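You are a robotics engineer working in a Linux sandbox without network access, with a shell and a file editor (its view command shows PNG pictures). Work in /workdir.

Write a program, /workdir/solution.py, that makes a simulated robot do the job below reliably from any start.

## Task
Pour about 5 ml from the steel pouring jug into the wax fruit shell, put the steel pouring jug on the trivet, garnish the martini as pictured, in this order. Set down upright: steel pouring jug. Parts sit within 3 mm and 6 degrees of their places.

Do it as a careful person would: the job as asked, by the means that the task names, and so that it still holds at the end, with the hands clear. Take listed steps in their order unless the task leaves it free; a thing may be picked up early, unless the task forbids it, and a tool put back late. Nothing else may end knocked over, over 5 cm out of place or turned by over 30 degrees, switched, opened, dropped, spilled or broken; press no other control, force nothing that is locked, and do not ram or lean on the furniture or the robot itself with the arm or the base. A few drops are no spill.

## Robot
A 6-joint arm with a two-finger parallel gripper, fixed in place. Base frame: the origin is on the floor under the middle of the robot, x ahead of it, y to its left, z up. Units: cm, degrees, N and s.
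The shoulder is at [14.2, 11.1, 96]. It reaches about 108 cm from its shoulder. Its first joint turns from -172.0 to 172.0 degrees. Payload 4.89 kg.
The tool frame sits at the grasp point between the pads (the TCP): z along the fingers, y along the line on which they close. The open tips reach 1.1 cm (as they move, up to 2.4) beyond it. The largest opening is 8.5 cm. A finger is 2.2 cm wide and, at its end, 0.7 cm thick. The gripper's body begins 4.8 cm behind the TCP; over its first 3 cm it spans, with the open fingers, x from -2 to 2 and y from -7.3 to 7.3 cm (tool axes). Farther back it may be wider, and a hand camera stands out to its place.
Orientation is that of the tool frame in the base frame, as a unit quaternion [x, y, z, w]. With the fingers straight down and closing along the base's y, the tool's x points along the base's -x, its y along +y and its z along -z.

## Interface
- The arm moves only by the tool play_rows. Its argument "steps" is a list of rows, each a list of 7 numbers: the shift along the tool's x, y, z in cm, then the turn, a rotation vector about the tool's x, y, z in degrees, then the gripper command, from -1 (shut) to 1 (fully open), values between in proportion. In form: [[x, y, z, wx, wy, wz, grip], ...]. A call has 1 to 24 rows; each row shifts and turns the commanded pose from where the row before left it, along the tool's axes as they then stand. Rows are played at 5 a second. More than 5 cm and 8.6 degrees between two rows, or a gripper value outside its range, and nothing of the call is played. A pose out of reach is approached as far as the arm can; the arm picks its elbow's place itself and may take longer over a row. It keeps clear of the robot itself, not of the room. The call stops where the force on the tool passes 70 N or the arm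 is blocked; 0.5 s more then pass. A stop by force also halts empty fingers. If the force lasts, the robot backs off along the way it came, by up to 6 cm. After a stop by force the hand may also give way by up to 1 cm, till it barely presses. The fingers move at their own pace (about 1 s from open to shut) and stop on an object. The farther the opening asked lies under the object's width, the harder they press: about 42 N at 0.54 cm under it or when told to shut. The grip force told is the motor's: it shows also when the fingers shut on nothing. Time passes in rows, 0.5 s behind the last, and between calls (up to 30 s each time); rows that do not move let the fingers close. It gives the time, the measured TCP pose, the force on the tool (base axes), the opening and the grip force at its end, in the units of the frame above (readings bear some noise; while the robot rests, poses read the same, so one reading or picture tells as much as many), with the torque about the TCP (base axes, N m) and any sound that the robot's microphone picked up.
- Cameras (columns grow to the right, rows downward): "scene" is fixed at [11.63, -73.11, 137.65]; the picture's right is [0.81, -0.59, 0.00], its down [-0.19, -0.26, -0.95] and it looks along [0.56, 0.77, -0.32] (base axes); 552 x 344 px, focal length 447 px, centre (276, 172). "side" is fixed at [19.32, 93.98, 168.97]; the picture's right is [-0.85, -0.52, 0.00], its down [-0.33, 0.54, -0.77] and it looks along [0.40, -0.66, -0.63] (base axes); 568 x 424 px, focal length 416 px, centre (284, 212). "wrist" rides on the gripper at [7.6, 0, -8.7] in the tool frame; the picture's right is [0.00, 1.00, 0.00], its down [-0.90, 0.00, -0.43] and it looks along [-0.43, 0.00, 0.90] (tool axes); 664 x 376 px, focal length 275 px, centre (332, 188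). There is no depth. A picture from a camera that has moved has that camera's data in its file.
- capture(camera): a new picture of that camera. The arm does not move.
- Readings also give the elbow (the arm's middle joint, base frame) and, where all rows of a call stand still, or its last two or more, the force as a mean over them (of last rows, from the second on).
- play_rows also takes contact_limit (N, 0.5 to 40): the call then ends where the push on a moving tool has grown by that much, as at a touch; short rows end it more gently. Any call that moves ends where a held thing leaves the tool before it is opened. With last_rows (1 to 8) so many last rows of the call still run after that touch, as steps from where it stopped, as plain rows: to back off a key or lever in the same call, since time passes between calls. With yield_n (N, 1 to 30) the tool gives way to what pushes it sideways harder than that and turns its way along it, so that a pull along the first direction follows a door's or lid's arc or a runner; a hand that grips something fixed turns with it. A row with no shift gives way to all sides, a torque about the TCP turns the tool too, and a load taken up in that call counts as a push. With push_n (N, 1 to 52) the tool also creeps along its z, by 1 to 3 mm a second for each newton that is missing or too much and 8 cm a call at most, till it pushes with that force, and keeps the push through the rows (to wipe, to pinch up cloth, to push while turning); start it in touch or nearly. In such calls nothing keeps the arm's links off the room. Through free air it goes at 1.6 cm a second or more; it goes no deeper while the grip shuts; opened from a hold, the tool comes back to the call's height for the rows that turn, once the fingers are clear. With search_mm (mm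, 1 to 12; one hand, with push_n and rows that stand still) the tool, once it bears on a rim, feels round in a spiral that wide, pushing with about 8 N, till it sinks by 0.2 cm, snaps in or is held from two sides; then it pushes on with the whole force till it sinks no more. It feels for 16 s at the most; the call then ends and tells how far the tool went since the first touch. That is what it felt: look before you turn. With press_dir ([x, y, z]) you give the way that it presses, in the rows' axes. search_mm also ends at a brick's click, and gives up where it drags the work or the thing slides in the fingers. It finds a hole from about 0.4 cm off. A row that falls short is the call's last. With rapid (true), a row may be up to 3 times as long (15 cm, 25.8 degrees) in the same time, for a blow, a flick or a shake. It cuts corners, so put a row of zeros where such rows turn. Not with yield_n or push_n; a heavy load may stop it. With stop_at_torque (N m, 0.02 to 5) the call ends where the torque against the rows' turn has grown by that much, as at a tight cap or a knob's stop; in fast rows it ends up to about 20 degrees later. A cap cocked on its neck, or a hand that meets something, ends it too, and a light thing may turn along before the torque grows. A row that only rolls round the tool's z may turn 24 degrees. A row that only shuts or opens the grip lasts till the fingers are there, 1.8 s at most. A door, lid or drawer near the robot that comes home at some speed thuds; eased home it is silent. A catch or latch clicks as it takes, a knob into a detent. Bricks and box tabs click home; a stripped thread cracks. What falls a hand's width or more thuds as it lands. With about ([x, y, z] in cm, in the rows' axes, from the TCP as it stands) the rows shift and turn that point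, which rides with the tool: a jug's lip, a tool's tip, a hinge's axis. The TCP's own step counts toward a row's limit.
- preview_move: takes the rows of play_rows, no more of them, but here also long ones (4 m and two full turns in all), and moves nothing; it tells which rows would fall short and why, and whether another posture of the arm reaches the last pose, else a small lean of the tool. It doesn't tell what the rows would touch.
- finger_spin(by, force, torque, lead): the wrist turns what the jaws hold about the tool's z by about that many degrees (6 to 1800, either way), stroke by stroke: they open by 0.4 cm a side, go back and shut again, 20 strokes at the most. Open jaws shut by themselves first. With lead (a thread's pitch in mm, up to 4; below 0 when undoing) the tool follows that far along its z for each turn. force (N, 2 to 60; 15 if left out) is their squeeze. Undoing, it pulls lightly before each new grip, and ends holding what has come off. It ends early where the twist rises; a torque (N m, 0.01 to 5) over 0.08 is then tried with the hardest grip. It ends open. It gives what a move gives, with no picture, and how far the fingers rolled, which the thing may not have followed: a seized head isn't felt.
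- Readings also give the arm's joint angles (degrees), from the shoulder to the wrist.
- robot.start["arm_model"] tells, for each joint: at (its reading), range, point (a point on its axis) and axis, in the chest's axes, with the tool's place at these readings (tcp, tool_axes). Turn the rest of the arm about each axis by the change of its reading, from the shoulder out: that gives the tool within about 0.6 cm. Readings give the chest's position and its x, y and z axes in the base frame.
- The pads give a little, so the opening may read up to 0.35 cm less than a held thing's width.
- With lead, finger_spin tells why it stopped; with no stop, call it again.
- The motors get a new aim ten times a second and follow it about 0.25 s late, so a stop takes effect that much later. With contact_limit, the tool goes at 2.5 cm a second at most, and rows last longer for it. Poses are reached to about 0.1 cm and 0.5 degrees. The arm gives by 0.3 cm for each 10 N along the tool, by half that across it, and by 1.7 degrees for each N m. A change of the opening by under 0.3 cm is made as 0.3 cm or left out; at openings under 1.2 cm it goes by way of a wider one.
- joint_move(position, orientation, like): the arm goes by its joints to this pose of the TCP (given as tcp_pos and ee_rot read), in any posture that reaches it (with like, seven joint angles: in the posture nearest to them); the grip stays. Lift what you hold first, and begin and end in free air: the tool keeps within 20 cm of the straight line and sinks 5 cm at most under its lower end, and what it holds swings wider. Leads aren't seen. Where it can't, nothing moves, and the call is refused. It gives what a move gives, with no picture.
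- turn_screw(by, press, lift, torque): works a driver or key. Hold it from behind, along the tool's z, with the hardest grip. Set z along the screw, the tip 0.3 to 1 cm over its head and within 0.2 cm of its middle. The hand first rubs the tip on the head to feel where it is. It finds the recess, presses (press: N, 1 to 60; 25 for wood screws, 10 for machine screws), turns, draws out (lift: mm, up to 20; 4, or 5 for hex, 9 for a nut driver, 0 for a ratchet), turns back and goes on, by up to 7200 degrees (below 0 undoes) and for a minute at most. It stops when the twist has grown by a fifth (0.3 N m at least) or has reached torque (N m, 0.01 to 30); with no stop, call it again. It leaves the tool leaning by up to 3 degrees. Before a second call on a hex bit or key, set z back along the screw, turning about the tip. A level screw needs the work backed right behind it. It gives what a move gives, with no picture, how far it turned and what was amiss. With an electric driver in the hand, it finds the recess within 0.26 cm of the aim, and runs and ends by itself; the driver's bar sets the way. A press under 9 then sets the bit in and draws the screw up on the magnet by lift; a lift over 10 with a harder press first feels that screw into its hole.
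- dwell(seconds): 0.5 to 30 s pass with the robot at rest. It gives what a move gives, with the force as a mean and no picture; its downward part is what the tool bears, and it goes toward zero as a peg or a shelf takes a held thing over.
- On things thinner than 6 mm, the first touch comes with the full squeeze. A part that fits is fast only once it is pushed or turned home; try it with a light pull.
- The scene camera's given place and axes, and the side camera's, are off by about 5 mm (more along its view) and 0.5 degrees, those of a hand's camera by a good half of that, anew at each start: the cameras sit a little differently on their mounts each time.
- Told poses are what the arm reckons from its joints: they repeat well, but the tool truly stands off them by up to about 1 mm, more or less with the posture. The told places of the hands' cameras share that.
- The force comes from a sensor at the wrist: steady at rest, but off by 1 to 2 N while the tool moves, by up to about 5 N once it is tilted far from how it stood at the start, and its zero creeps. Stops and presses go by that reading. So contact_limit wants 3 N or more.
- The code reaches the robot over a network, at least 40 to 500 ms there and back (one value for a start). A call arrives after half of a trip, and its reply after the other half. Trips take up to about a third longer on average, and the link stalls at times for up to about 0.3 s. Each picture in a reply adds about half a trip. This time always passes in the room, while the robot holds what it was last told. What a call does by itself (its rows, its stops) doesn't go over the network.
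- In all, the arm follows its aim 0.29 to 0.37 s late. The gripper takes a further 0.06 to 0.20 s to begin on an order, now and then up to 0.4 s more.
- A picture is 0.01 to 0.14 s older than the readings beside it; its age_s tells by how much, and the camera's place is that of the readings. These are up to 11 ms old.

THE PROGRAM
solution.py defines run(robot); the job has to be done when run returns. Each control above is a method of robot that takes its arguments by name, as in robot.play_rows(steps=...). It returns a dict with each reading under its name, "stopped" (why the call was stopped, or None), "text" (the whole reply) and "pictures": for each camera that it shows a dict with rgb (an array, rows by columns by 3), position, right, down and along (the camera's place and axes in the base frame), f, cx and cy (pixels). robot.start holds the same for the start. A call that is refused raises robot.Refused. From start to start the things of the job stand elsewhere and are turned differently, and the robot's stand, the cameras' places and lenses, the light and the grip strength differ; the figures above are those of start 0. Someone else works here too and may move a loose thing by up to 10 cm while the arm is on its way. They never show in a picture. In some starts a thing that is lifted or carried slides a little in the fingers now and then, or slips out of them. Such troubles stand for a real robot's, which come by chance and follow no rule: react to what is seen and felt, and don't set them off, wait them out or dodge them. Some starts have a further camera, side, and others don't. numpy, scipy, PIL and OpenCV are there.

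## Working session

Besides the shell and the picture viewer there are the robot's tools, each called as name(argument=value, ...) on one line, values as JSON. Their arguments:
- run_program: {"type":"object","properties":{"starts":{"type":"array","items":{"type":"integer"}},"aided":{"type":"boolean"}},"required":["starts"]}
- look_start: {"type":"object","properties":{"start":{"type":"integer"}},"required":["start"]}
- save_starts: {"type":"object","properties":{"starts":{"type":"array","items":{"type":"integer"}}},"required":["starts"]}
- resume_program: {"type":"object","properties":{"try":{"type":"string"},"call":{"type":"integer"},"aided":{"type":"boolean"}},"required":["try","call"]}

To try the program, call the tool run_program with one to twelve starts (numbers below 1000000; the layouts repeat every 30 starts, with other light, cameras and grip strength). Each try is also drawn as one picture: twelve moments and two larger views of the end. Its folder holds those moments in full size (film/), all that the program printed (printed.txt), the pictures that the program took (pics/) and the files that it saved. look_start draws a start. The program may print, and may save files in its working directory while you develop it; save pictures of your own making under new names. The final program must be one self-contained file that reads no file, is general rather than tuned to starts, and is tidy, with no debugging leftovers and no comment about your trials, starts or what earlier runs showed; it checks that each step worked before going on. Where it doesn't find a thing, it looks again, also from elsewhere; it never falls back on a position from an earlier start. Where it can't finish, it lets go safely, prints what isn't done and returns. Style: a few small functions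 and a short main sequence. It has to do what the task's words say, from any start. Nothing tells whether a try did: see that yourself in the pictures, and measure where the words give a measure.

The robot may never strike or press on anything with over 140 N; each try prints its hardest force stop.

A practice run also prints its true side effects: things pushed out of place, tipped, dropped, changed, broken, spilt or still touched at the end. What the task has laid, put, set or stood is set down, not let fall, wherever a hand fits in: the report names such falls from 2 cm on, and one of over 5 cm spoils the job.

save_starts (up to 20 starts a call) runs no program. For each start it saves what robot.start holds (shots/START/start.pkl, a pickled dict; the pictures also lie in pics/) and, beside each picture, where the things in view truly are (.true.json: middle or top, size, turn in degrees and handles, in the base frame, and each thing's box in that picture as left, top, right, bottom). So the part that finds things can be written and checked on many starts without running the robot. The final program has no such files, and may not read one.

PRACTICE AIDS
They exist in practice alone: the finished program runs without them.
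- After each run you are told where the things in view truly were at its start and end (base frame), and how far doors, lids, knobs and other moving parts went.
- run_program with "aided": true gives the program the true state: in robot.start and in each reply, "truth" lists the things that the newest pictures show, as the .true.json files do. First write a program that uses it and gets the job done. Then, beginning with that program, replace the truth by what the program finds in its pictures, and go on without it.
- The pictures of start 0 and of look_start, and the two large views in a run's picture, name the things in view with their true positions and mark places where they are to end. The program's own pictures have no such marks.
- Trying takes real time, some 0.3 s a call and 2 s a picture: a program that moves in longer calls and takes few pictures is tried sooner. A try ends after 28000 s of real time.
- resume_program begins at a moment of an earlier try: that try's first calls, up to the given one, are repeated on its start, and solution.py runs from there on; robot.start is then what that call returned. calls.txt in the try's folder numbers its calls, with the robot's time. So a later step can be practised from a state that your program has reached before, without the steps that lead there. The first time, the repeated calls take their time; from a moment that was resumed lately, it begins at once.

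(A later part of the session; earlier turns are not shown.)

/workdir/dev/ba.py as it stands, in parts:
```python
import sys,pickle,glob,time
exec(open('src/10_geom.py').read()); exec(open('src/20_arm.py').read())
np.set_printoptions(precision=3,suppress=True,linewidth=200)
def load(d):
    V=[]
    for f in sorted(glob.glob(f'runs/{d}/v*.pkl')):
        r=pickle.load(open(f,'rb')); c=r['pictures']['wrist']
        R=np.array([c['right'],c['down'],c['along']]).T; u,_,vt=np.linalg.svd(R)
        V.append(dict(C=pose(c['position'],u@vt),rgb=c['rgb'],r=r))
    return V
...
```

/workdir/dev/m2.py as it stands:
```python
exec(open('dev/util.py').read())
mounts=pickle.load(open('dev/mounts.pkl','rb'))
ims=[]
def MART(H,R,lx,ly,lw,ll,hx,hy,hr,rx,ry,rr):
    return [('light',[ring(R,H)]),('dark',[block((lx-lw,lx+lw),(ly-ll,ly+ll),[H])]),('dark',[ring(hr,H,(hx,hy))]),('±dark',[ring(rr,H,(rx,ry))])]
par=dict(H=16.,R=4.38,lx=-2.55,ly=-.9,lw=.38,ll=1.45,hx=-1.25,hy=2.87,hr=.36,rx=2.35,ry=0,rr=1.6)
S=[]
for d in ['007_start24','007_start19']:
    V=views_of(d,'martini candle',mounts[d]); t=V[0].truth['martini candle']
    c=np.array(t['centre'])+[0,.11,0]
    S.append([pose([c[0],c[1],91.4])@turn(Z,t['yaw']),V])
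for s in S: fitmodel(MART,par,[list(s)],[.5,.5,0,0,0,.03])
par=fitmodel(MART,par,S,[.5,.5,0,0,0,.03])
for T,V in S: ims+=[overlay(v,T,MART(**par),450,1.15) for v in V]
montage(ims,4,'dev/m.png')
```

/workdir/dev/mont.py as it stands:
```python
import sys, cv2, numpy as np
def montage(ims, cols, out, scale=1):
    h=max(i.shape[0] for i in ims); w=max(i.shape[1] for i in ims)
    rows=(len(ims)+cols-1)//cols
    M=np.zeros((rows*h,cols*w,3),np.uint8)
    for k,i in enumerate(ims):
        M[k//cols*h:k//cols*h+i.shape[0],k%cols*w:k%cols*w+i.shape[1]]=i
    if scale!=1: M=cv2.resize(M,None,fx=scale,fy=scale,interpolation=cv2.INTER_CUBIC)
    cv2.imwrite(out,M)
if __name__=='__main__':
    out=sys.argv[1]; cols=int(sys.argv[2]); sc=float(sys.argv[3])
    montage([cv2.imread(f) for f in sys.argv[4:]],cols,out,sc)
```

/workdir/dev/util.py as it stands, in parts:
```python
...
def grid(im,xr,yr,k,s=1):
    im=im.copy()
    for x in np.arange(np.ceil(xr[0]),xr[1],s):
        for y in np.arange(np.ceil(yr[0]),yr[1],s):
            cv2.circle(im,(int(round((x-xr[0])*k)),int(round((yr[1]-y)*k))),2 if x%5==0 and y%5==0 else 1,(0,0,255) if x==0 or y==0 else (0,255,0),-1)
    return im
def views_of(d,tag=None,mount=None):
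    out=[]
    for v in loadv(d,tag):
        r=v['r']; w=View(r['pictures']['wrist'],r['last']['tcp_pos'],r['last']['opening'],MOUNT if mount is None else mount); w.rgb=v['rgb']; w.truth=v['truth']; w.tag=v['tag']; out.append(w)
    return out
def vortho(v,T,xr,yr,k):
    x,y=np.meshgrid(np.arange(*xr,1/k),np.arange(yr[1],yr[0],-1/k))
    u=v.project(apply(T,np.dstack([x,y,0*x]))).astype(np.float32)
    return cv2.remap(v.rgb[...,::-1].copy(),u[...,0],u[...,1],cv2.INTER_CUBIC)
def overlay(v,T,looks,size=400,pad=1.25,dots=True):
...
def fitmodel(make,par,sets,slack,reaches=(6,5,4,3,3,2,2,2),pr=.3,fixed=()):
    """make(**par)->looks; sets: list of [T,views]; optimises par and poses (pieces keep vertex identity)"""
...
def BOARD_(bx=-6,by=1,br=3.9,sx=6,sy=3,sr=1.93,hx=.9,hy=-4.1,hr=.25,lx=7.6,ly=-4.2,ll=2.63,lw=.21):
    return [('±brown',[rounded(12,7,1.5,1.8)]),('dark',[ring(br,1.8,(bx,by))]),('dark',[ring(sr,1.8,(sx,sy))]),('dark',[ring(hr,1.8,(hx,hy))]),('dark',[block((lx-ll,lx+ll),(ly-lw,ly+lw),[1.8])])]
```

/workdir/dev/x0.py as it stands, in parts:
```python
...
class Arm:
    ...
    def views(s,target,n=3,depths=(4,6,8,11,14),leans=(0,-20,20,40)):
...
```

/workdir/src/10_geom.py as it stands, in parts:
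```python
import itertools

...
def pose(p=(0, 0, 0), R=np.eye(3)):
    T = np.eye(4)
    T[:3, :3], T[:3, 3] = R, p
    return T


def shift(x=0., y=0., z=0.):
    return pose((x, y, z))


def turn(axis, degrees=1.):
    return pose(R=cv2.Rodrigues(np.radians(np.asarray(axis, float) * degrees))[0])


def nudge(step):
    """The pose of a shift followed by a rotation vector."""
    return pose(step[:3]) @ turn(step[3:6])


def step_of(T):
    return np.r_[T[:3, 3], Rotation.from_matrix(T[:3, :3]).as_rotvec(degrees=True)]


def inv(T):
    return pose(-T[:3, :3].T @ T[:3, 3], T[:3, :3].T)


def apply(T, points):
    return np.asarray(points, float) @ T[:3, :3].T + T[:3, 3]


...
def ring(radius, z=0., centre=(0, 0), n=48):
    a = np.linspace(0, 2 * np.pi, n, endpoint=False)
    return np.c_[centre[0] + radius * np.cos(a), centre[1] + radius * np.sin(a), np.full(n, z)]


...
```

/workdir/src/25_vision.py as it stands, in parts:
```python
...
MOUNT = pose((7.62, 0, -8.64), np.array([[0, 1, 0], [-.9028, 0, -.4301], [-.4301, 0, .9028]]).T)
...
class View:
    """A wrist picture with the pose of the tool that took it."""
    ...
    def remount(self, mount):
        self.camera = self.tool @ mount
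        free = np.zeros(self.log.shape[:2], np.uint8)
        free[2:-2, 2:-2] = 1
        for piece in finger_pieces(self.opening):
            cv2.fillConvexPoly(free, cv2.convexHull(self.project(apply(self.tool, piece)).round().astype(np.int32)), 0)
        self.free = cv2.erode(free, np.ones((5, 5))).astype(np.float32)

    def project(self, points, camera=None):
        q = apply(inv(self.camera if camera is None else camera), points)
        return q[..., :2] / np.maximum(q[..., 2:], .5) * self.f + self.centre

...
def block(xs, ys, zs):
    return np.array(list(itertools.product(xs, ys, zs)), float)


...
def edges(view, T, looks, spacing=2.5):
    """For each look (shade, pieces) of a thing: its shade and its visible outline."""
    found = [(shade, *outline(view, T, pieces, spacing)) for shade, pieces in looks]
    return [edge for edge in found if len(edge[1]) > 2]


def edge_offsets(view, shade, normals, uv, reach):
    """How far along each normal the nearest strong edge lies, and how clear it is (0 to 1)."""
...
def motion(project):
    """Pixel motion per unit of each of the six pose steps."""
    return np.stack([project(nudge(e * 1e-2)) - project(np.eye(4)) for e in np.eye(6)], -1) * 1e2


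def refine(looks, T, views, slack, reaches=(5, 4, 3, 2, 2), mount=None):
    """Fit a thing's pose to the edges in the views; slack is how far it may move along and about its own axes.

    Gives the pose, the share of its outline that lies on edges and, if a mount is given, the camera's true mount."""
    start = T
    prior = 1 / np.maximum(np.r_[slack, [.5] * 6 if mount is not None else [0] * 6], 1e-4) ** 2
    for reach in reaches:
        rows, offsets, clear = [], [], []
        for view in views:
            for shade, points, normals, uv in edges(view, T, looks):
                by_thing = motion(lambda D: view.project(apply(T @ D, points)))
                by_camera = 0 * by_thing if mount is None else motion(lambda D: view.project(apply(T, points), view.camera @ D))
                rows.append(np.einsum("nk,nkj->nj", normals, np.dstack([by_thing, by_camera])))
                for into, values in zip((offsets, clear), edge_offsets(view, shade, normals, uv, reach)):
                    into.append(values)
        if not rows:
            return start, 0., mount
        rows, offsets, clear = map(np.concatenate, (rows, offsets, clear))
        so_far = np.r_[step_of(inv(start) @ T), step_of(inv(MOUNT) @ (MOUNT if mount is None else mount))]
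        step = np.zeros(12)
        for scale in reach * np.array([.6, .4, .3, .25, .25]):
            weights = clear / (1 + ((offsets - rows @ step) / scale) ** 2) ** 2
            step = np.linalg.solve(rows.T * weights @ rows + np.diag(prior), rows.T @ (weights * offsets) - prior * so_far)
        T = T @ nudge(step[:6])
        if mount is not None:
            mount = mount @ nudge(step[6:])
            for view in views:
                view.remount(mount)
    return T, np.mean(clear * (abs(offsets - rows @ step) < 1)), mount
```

View /workdir/dev/m.png

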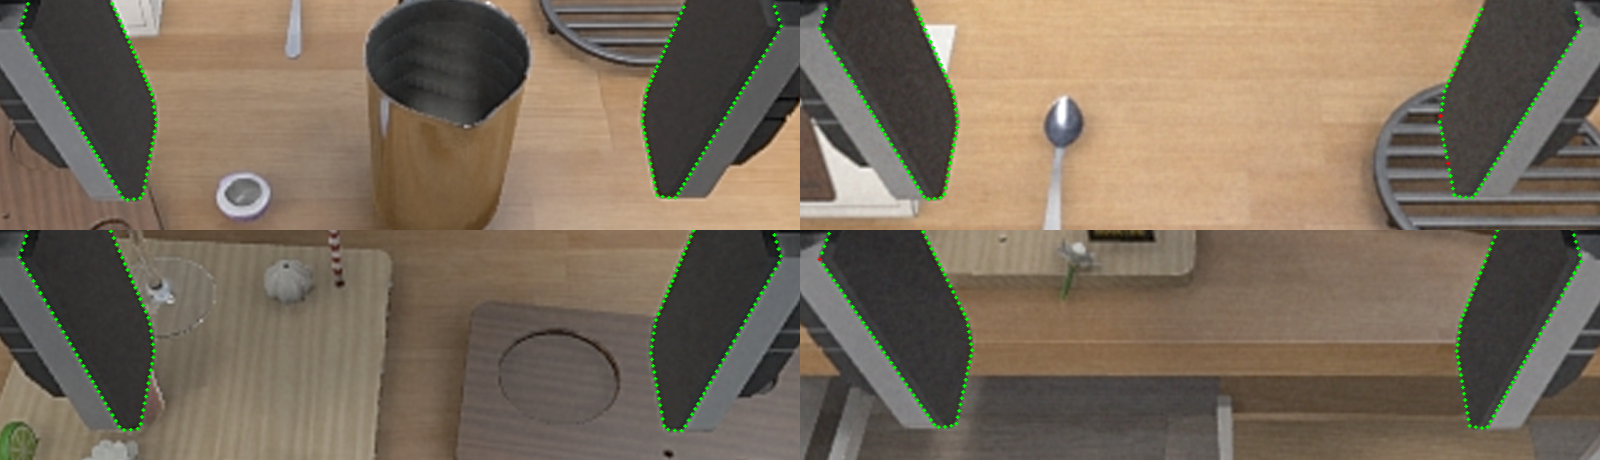

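```bash
cd /workdir && python - <<'E'
s=open('src/25_vision.py').read()
a=s.index('def refine(')
s=s[:a]+'''def refine(looks, T, views, slack, reaches=(5, 4, 3, 2, 2), mount_slack=None):
    """Fit a thing's pose to the edges in the views; slack is how far it may move along and about its own axes.

    With mount_slack the views' camera may move on the hand, too. Gives the pose and the share of the outline on edges."""
    start, mount = T, views[0].mount
    prior = 1 / np.maximum(np.r_[slack, mount_slack or [0] * 6], 1e-4) ** 2
    for reach in reaches:
        rows, offsets, clear = [], [], []
        for view in views:
            for shade, points, normals, uv in edges(view, T, looks):
                by_thing = motion(lambda D: view.project(apply(T @ D, points)))
                by_mount = motion(lambda D: view.project(apply(T, points), view.tool @ D @ view.mount)) if mount_slack else 0 * by_thing
                rows.append(np.einsum("nk,nkj->nj", normals, np.dstack([by_thing, by_mount])))
                for into, values in zip((offsets, clear), edge_offsets(view, shade, normals, uv, reach)):
                    into.append(values)
        if not rows:
            return start, 0.
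        rows, offsets, clear = map(np.concatenate, (rows, offsets, clear))
        so_far = np.r_[step_of(inv(start) @ T), step_of(views[0].mount @ inv(mount))]
        step = np.zeros(12)
        for scale in reach * np.array([.6, .4, .3, .25, .25]):
            weights = clear / (1 + ((offsets - rows @ step) / scale) ** 2) ** 2
            step = np.linalg.solve(rows.T * weights @ rows + np.diag(prior), rows.T @ (weights * offsets) - prior * so_far)
        T = T @ nudge(step[:6])
        for view in views if mount_slack else ():
            view.remount(nudge(step[6:]) @ view.mount)
    return T, np.mean(clear * (abs(offsets - rows @ step) < 1))


def mount_by_pads(view):
    """The camera's place on the hand, from where it sees the open pads."""
    face = np.array([[x * side, 4.29, z] for x, z in ((1.12, -2.7), (1.12, .7), (.79, 1.11)) for side in (1, -1)])
    pad = np.vstack([face, face + [0, .11, 0]])
    bare = copy.copy(view)
    bare.free = np.float32(np.indices(view.free.shape)[0] < view.project(apply(view.tool, [1.1, 4.3, -2.1]))[1])
    pads, support = refine([("dark", [pad, pad * [1, -1, 1]])], view.tool, [bare], [.3, .3, .3, 0, 0, 0], (12, 10, 8, 6, 4, 3, 2))
    return inv(pads) @ view.tool @ view.mount, support
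'''
s=s.replace("self.camera = self.tool @ mount\n","self.mount, self.camera = mount, self.tool @ mount\n")
open('src/25_vision.py','w').write(s)
s=open('src/10_geom.py').read()
open('src/10_geom.py','w').write(s.replace("import itertools","import copy\nimport itertools"))
E
cat > dev/m1.py <<'E'
exec(open('dev/util.py').read())
BOARD=BOARD_()
mounts={}
for d in ['007_start24','007_start19']:
    A=views_of(d); print([v.tag for v in A][:12])
    ms=[mount_by_pads(v) for v in A[:12]]; D=np.array([step_of(m@inv(MOUNT))[:3] for m,s in ms]); print(np.median(D,0),D.std(0),np.array([s for m,s in ms]))
    m0=pose(np.median(D,0))@MOUNT
    V=[v for v in A if v.tag=='serving board']; t=V[0].truth['serving board']
    T=pose([*t['centre'][:2],90])@turn(Z,t['yaw'])
    far=[v for v in A if v.tag not in t and v.tool[2,3]>118 and len(edges(v,T,BOARD))>=4]
    for sub in (V,V[:4],V[2:],V[::2],V[1::2],V+far):
      for sl in ([0,0,0,.5,.5,.5],[.3,.3,.3,.5,.5,.5])[:2 if len(sub)>=6 else 1]:
        for v in sub: v.remount(m0)
        T2,sc=refine(BOARD,T,sub,[1,1,1,0,0,3],(8,6,4,3,2,2,2),sl); print(len(sub),sl[0],step_of(inv(T)@T2)[[0,1,2,5]],'%.2f'%sc,step_of(sub[0].mount@inv(m0)))
        if sub is V and sl[0]==0: mounts[d]=sub[0].mount
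pickle.dump(mounts,open('dev/mounts.pkl','wb'))
E
python dev/m1.py; python dev/m2.py
```

```text
['survey', 'survey', 'survey', 'serving board', 'serving board', 'serving board', 'serving board', 'serving board', 'serving board', 'steel pouring jug', 'steel pouring jug', 'steel pouring jug']
[-0.133 -0.15   0.164] [0.065 0.002 0.004] [0.999 1.    1.    1.    1.    0.96  1.    1.    1.    1.    0.826 1.   ]
6 0 [-0.035  0.09  -0.028  0.486] 0.56 [ 0.    -0.    -0.     0.173 -0.139 -0.401]
6 0.3 [-0.023  0.102  0.03   0.029] 0.57 [ 0.008 -0.015 -0.05   0.102 -0.206 -0.038]
4 0 [-0.033  0.107 -0.029 -0.041] 0.55 [ 0.     0.     0.     0.146 -0.142  0.01 ]
4 0 [-0.028  0.068 -0.012  0.423] 0.55 [ 0.    -0.    -0.     0.181 -0.169 -0.15 ]
3 0 [-0.033  0.065 -0.008  0.593] 0.58 [ 0.    -0.    -0.     0.138 -0.178 -0.262]
3 0 [ 0.017  0.113  0.037 -0.113] 0.56 [-0.     0.     0.     0.137 -0.335 -0.043]
9 0 [-0.028  0.108 -0.014 -0.021] 0.57 [ 0.    -0.    -0.     0.152 -0.194 -0.026]
9 0.3 [-0.018  0.107  0.047 -0.007] 0.59 [ 0.011 -0.011 -0.06   0.122 -0.232 -0.036]
['survey', 'survey', 'survey', 'serving board', 'serving board', 'serving board', 'serving board', 'serving board', 'serving board', 'steel pouring jug', 'steel pouring jug', 'steel pouring jug']
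[-0.024  0.205 -0.285] [0.071 0.023 0.046] [0.868 0.893 0.975 0.953 0.963 0.953 0.963 0.991 0.963 0.916 0.774 0.815]
6 0 [-0.006  0.138 -0.085 -0.718] 0.51 [-0.     0.    -0.    -0.306 -0.153  0.031]
6 0.3 [-0.001  0.125 -0.096 -0.701] 0.54 [-0.07   0.087 -0.043  0.217  0.204  0.162]
4 0 [ 0.002  0.146 -0.075 -0.797] 0.55 [-0.     0.    -0.    -0.341 -0.183  0.111]
4 0 [-0.019  0.129 -0.093 -0.546] 0.52 [-0.    -0.     0.    -0.336 -0.12  -0.158]
3 0 [-0.017  0.13  -0.134 -0.058] 0.56 [-0.     0.    -0.    -0.426 -0.197 -0.612]
3 0 [-0.023  0.071  0.035 -0.244] 0.53 [-0.     0.     0.    -0.274 -0.312  0.15 ]
14 0 [-0.003  0.079 -0.024 -0.479] 0.60 [-0.     0.     0.    -0.194 -0.23   0.31 ]
14 0.3 [-0.014  0.073 -0.09  -0.447] 0.61 [-0.029  0.03   0.085 -0.16  -0.162  0.345]
{'H': 15.93, 'R': 4.499, 'lx': -2.525, 'ly': -0.938, 'lw': 0.384, 'll': 1.492, 'hx': -1.21, 'hy': 2.82, 'hr': 0.432, 'rx': 2.374, 'ry': 0.052, 'rr': 1.586} support 0.62
    [-0.107  0.006 -0.    -0.    -0.     0.001]
{'H': 15.778, 'R': 4.528, 'lx': -2.46, 'ly': -1.062, 'lw': 0.328, 'll': 1.448, 'hx': -1.162, 'hy': 2.777, 'hr': 0.329, 'rx': 2.494, 'ry': -0.112, 'rr': 1.596} support 0.73
    [ 0.134  0.051 -0.     0.     0.    -0.   ]
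{'H': 15.842, 'R': 4.51, 'lx': -2.541, 'ly': -0.945, 'lw': 0.34, 'll': 1.522, 'hx': -1.24, 'hy': 2.794, 'hr': 0.323, 'rx': 2.379, 'ry': -0.115, 'rr': 1.59} support 0.64
    [-0.083  0.017  0.    -0.     0.     0.003]
    [ 0.163  0.036 -0.    -0.     0.     0.001]
```

```bash
cd /workdir && cat > dev/m4.py <<'E'
exec(open('dev/util.py').read())
mounts=pickle.load(open('dev/mounts.pkl','rb'))
ims=[]
d='007_start19'
A=views_of(d,None,mounts[d]); print(sorted(set(v.tag for v in A)))
for n in ['wax fruit shell','shot glass candle','wax cream swirl','wax jasmine blossom','name sign','wax lime slice','striped wax straw']:
  for d in ['007_start24','007_start19']:
    V=views_of(d,n,mounts[d])
    if not V: ims+=[np.zeros((10,10,3),np.uint8)]*3; continue
    t=V[0].truth[n]; print(len(V),t)
    s=max(t['size'])/2*.8
    for v in (V+V+V)[:3]: ims.append(overlay(v,pose(t['centre']),[('dark',[np.vstack([np.eye(3),-np.eye(3)])*s*1.3])],280,1.15,False))
montage(ims,6,'dev/m.png')
E
python dev/m4.py
```

```text
['martini candle', 'name sign', 'serving board', 'shot glass candle', 'steel pouring jug', 'striped wax straw', 'survey', 'wax cream swirl', 'wax fruit shell', 'wax jasmine blossom', 'wax lime slice']
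3 {'name': 'wax fruit shell', 'centre': [52.4, -8.6, 91.1], 'size': [4.3, 4.3, 2.1], 'yaw': -108.0, 'tilt': 0, 'foot_top_z': [90.0, 92.1]}
3 {'name': 'wax fruit shell', 'centre': [55.1, 7.9, 91.1], 'size': [4.3, 4.3, 2.1], 'yaw': -71.0, 'tilt': 0, 'foot_top_z': [90.0, 92.1]}
3 {'name': 'shot glass candle', 'centre': [46.8, 35.4, 95.6], 'size': [4.3, 4.3, 8.4], 'yaw': 99.0, 'tilt': 0, 'foot_top_z': [91.4, 99.8]}
3 {'name': 'shot glass candle', 'centre': [54.2, 44.3, 95.6], 'size': [4.3, 4.3, 8.4], 'yaw': 45.0, 'tilt': 0, 'foot_top_z': [91.4, 99.8]}
3 {'name': 'wax cream swirl', 'centre': [44.5, 57.4, 91.7], 'size': [3.2, 3.2, 2.0], 'yaw': 116.0, 'tilt': 32, 'foot_top_z': [89.7, 93.6]}
2 {'name': 'wax cream swirl', 'centre': [50.6, 59.9, 92.4], 'size': [3.2, 3.2, 2.0], 'yaw': 176.0, 'tilt': 0, 'foot_top_z': [91.4, 93.4]}
2 {'name': 'wax jasmine blossom', 'centre': [37.1, 41.1, 91.0], 'size': [3.6, 3.6, 4.0], 'yaw': -88.0, 'tilt': 65, 'foot_top_z': [87.8, 94.1]}
3 {'name': 'wax jasmine blossom', 'centre': [45.7, 57.4, 92.3], 'size': [3.6, 3.6, 4.0], 'yaw': -93.0, 'tilt': 0, 'foot_top_z': [90.3, 94.3]}
3 {'name': 'name sign', 'centre': [42.5, 37.5, 92.4], 'size': [5.0, 0.3, 4.0], 'yaw': -90.0, 'tilt': 0, 'foot_top_z': [90.4, 94.4]}
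2 {'name': 'name sign', 'centre': [45.3, 48.4, 92.4], 'size': [5.0, 0.3, 4.0], 'yaw': -93.0, 'tilt': 0, 'foot_top_z': [90.4, 94.4]}
3 {'name': 'wax lime slice', 'centre': [44.0, 53.0, 92.4], 'size': [0.6, 3.4, 3.4], 'yaw': -90.0, 'tilt': 0, 'foot_top_z': [90.7, 94.1]}
3 {'name': 'wax lime slice', 'centre': [47.6, 63.8, 92.4], 'size': [0.6, 3.4, 3.4], 'yaw': -93.0, 'tilt': 0, 'foot_top_z': [90.7, 94.1]}
3 {'name': 'striped wax straw', 'centre': [59.5, 35.5, 94.2], 'size': [0.6, 0.6, 8.0], 'yaw': -90.0, 'tilt': 0, 'foot_top_z': [90.2, 98.2]}
3 {'name': 'striped wax straw', 'centre': [62.2, 45.6, 94.2], 'size': [0.6, 0.6, 8.0], 'yaw': -93.0, 'tilt': 0, 'foot_top_z': [90.2, 98.2]}
```

View /workdir/dev/m.png

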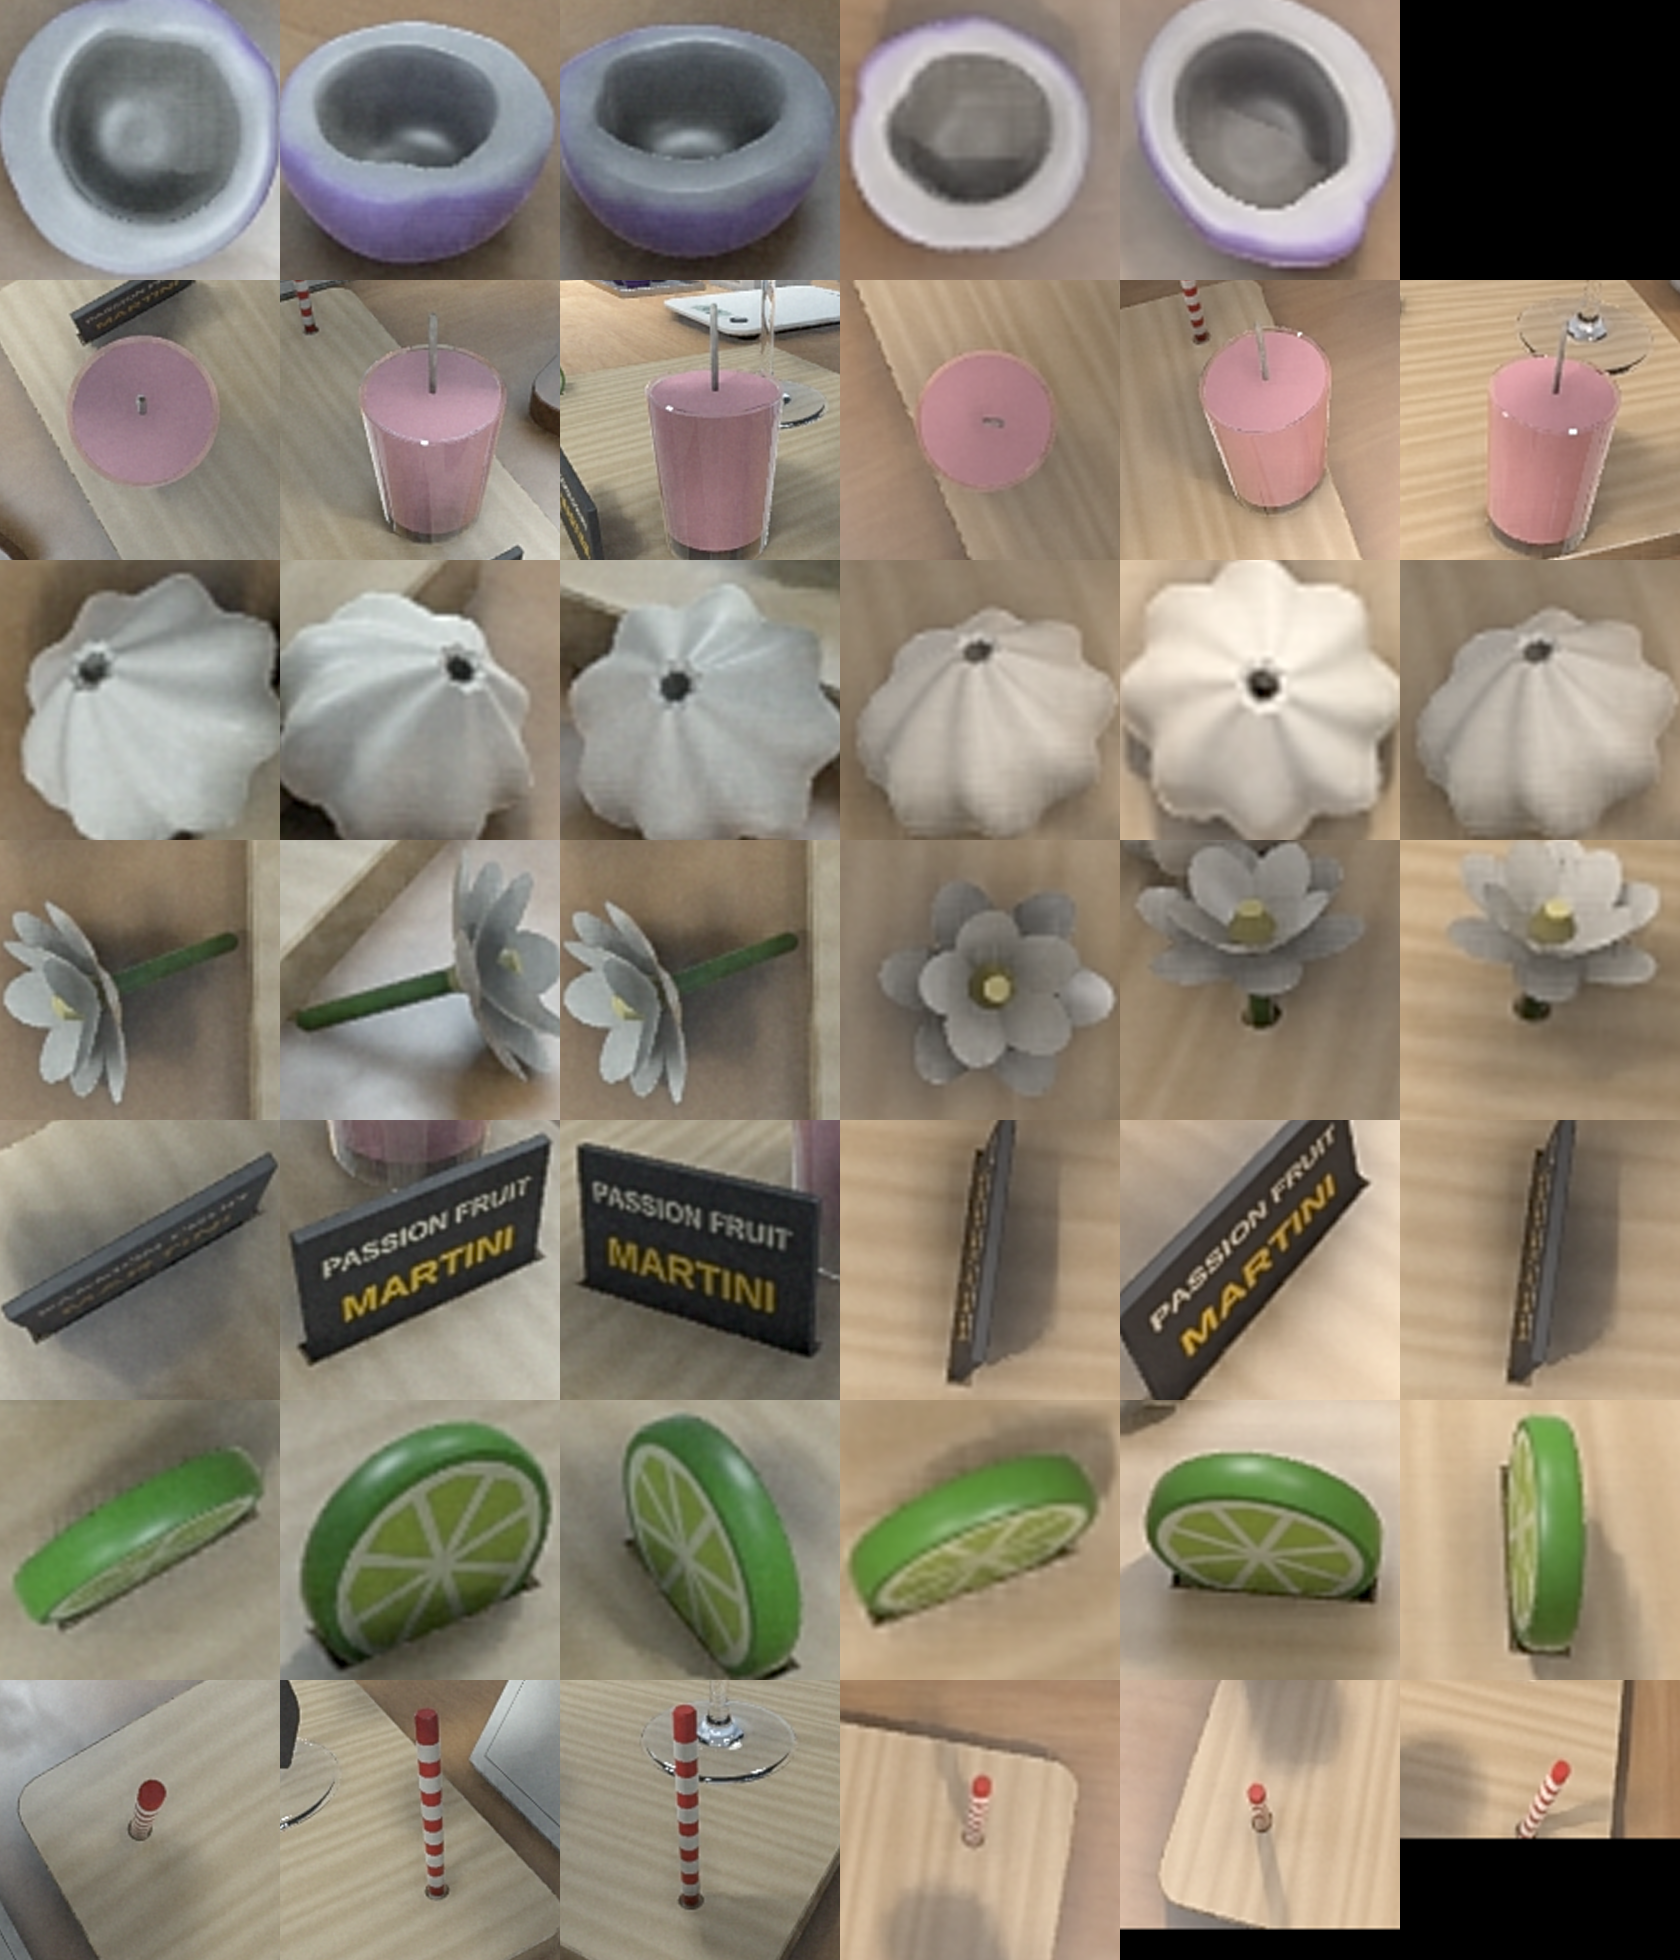

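```bash
cd /workdir && cat > dev/m5.py <<'E'
exec(open('dev/util.py').read())
mounts=pickle.load(open('dev/mounts.pkl','rb'))
def lathe(*rz,n=32): return np.vstack([ring(r,z,n=n) for r,z in rz])
def sets(n,base,ds=('007_start24','007_start19')):
    S=[]
    for d in ds:
        V=views_of(d,n,mounts[d]); t=V[0].truth[n]
        S.append([pose([*t['centre'][:2],t['centre'][2]-t['size'][2]/2])@turn(Z,t['yaw']),V])
    return S
ims=[]
def go(make,par,S,slack,**kw):
    for s in S: s[0]=refine(make(**par),s[0],s[1],slack,(8,6,5,4))[0]
    par=fitmodel(make,par,S,slack,**kw)
    for T,V in S: ims.extend(overlay(v,T,make(**par),300,1.15) for v in (V+V)[:3])
    return par
def SHELL(r0,r1,r2,r3,rc,zc): return [('pale',[lathe((r0,0),(r1,.7),(r2,1.5),(r3,2.05))]),('dark',[ring(rc,zc)])]
go(SHELL,dict(r0=1.3,r1=1.8,r2=2.1,r3=2.05,rc=1.4,zc=2.),sets('wax fruit shell',90),[.2,.2,.02,0,0,0])
def SHOT(r0,z0,r1,z1,rw,zw): return [('pink',[lathe((r0,z0),(r1,z1))]),('green',[lathe((rw,z1),(rw,zw),n=8)])]
go(SHOT,dict(r0=1.7,z0=.8,r1=2.,z1=6.,rw=.1,zw=8.4),sets('shot glass candle',90),[.2,.2,.02,0,0,0])
def SIGN(w,t,z0,z1): return [('dark',[block((-w,w),(-t,t),(z0,z1))])]
go(SIGN,dict(w=2.5,t=.15,z0=1,z1=4),sets('name sign',90),[.2,.2,.02,2,0,2])
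def LIME(r0,t0,r1,t1):
    p=apply(shift(z=1.7)@turn(Y,90),lathe((r0,-t0),(r0,t0),(r1,-t1),(r1,t1))); p[:,2]=np.maximum(p[:,2],.7); return [('green',[p])]
go(LIME,dict(r0=1.7,t0=.15,r1=1.55,t1=.3),sets('wax lime slice',90),[.2,.2,.02,0,2,2])
def STRAW(r,z0,top,p,h): return [('red',[lathe((r,z0),(r,top),n=12)]+[lathe((r,z0-k*p),(r,z0-k*p+h),n=12) for k in range(1,7)])]
go(STRAW,dict(r=.3,z0=7.2,top=8,p=.9,h=.45),sets('striped wax straw',90),[.2,.2,.02,2,2,0])
montage(ims,6,'dev/m.png')
E
python dev/m5.py
```

```text
{'r0': 1.417, 'r1': 1.898, 'r2': 2.119, 'r3': 2.121, 'rc': 1.414, 'zc': 2.09} support 0.67
    [ 0.021 -0.015 -0.024 -0.     0.     0.   ]
    [ 0.005  0.015 -0.001 -0.     0.    -0.   ]
{'r0': 1.794, 'z0': 0.818, 'r1': 2.097, 'z1': 5.707, 'rw': 0.113, 'zw': 8.393} support 0.40
    [-0.004 -0.05   0.011  0.    -0.     0.   ]
    [ 0.074 -0.071 -0.012  0.     0.    -0.   ]
{'w': 2.45, 't': 0.139, 'z0': 0.942, 'z1': 3.824} support 0.81
    [ 0.026  0.054 -0.016  1.59   0.     0.245]
    [-0.04  -0.01   0.015 -1.322  0.    -0.177]
{'r0': 1.643, 't0': 0.236, 'r1': 1.424, 't1': 0.4} support 0.85
    [ 0.127  0.007 -0.005  0.001 -1.963 -0.439]
    [-0.074 -0.007 -0.012  0.002  1.814 -0.356]
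{'r': 0.271, 'z0': 7.305, 'top': 8.013, 'p': 0.993, 'h': 0.605} support 0.65
    [-0.102  0.026  0.002  0.264  0.993  0.   ]
    [ 0.     0.021 -0.001  0.454 -0.124  0.   ]
```

View /workdir/dev/m.png

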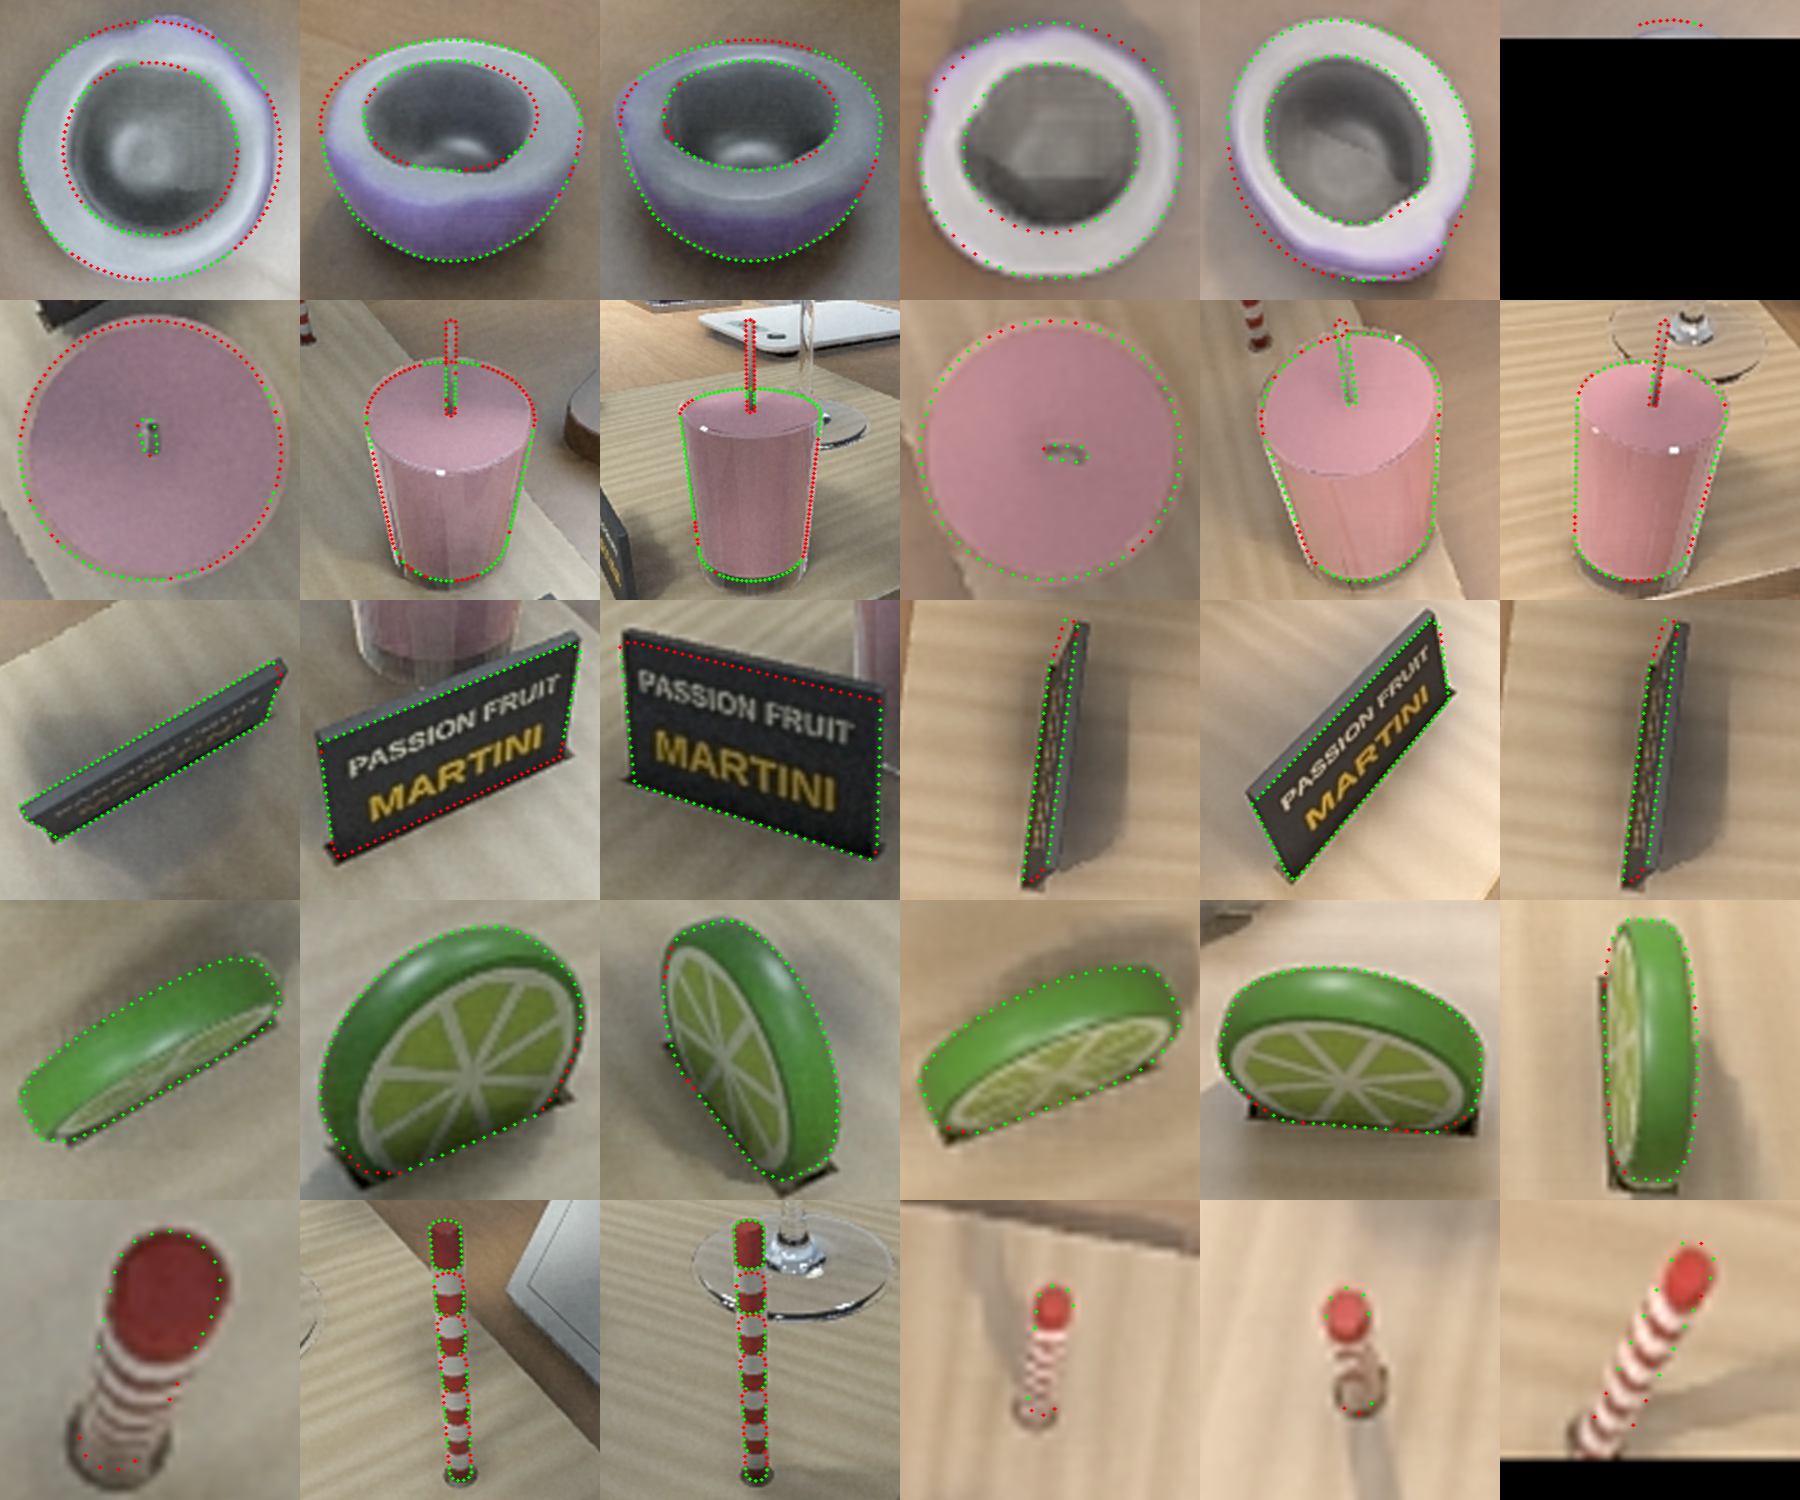

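```bash
cd /workdir && python - <<'E'
s=open('dev/util.py').read()
s=s.replace("r=v['r']; w=View(r['pictures']['wrist'],r['last']['tcp_pos'],r['last']['opening'],MOUNT if mount is None else mount)","r=v['r']; L=r.get('last') or dict(tcp_pos=(v['C']@inv(MOUNT))[:3,3],opening=8.5); w=View(r['pictures']['wrist'],L['tcp_pos'],L['opening'],MOUNT if mount is None else mount)")
s=s.replace("w.truth=v['truth']","w.truth=v['truth'] or {t['name']:t for t in r.get('truth',[])}")
s+='''
def lathe(*rz,n=32): return np.vstack([ring(r,z,n=n) for r,z in rz])
'''
open('dev/util.py','w').write(s)
E
cat > dev/m6.py <<'E'
exec(open('dev/util.py').read())
mounts=pickle.load(open('dev/mounts.pkl','rb'))
for d in ['006_start5','006_start11','006_start26']:
    A=views_of(d); ms=[mount_by_pads(v) for v in A[:5]]; mounts[d]=pose(np.median([step_of(m@inv(MOUNT))[:3] for m,s in ms],0))@MOUNT
pickle.dump(mounts,open('dev/mounts.pkl','wb'))
ims=[]
for n in ['wax cream swirl','wax jasmine blossom']:
  for d in mounts:
    V=views_of(d,n,mounts[d]); t=[v.truth[n] for v in V if n in v.truth]
    print(d,len(V),t[-1:] )
V=views_of('007_start19','wax cream swirl',mounts['007_start19']); t=V[0].truth['wax cream swirl']
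T=pose([*t['centre'][:2],91.4])@turn(Z,t['yaw'])
ims.append(grid(vortho(V[1],T@shift(z=.4),(-2.5,2.5),(-2.5,2.5),90),(-2.5,2.5),(-2.5,2.5),90,.5))
V=views_of('007_start19','wax jasmine blossom',mounts['007_start19']); t=V[0].truth['wax jasmine blossom']
T=pose([*t['centre'][:2],90.3])@turn(Z,t['yaw'])
ims.append(grid(vortho(V[0],T@shift(z=3.2),(-2.5,2.5),(-2.5,2.5),90),(-2.5,2.5),(-2.5,2.5),90,.5))
V=views_of('007_start24','wax jasmine blossom',mounts['007_start24']); t=V[0].truth['wax jasmine blossom']
T=pose(t['centre'])
ims.append(grid(vortho(V[0],T,(-2.5,2.5),(-2.5,2.5),90),(-2.5,2.5),(-2.5,2.5),90,.5)); print(V[0].camera[:3,3]-T[:3,3])
for d,n in (('006_start5','wax jasmine blossom'),('006_start11','wax cream swirl'),('006_start26','wax cream swirl')):
  for v in views_of(d,n,mounts[d])[1:4]:
    if n in v.truth: ims.append(overlay(v,pose(v.truth[n]['centre']),[('dark',[np.vstack([np.eye(3),-np.eye(3)])*2.2])],450,1.15,False))
montage(ims[:12],4,'dev/m.png')
E
python dev/m6.py
```

```text
007_start24 3 [{'name': 'wax cream swirl', 'centre': [44.5, 57.4, 91.7], 'size': [3.2, 3.2, 2.0], 'yaw': 116.0, 'tilt': 32, 'foot_top_z': [89.7, 93.6]}]
007_start19 2 [{'name': 'wax cream swirl', 'centre': [50.6, 59.9, 92.4], 'size': [3.2, 3.2, 2.0], 'yaw': 176.0, 'tilt': 0, 'foot_top_z': [91.4, 93.4]}]
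006_start5 4 [{'name': 'wax cream swirl', 'centre': [56.6, 69.3, 92.4], 'size': [3.2, 3.2, 2.0], 'yaw': 91.0, 'tilt': 0, 'foot_top_z': [91.4, 93.4]}]
006_start11 4 [{'name': 'wax cream swirl', 'centre': [54.3, 42.3, 91.8], 'size': [3.2, 3.2, 2.0], 'yaw': -26.0, 'tilt': 39, 'foot_top_z': [89.6, 93.9]}]
006_start26 4 [{'name': 'wax cream swirl', 'centre': [50.5, 40.6, 91.7], 'size': [3.2, 3.2, 2.0], 'yaw': -119.0, 'tilt': 33, 'foot_top_z': [89.7, 93.7]}]
007_start24 2 [{'name': 'wax jasmine blossom', 'centre': [37.1, 41.1, 91.0], 'size': [3.6, 3.6, 4.0], 'yaw': -88.0, 'tilt': 65, 'foot_top_z': [87.8, 94.1]}]
007_start19 3 [{'name': 'wax jasmine blossom', 'centre': [45.7, 57.4, 92.3], 'size': [3.6, 3.6, 4.0], 'yaw': -93.0, 'tilt': 0, 'foot_top_z': [90.3, 94.3]}]
006_start5 4 [{'name': 'wax jasmine blossom', 'centre': [38.7, 68.9, 92.0], 'size': [3.6, 3.6, 4.0], 'yaw': 41.0, 'tilt': 0, 'foot_top_z': [90.0, 94.0]}]
006_start11 3 [{'name': 'wax jasmine blossom', 'centre': [52.0, 58.0, 92.3], 'size': [3.6, 3.6, 4.0], 'yaw': -92.0, 'tilt': 0, 'foot_top_z': [90.3, 94.3]}]
006_start26 4 [{'name': 'wax jasmine blossom', 'centre': [41.7, 63.8, 91.0], 'size': [3.6, 3.6, 4.0], 'yaw': 70.0, 'tilt': 65, 'foot_top_z': [88.1, 93.8]}]
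[ 0.813 -1.851 13.994]
```

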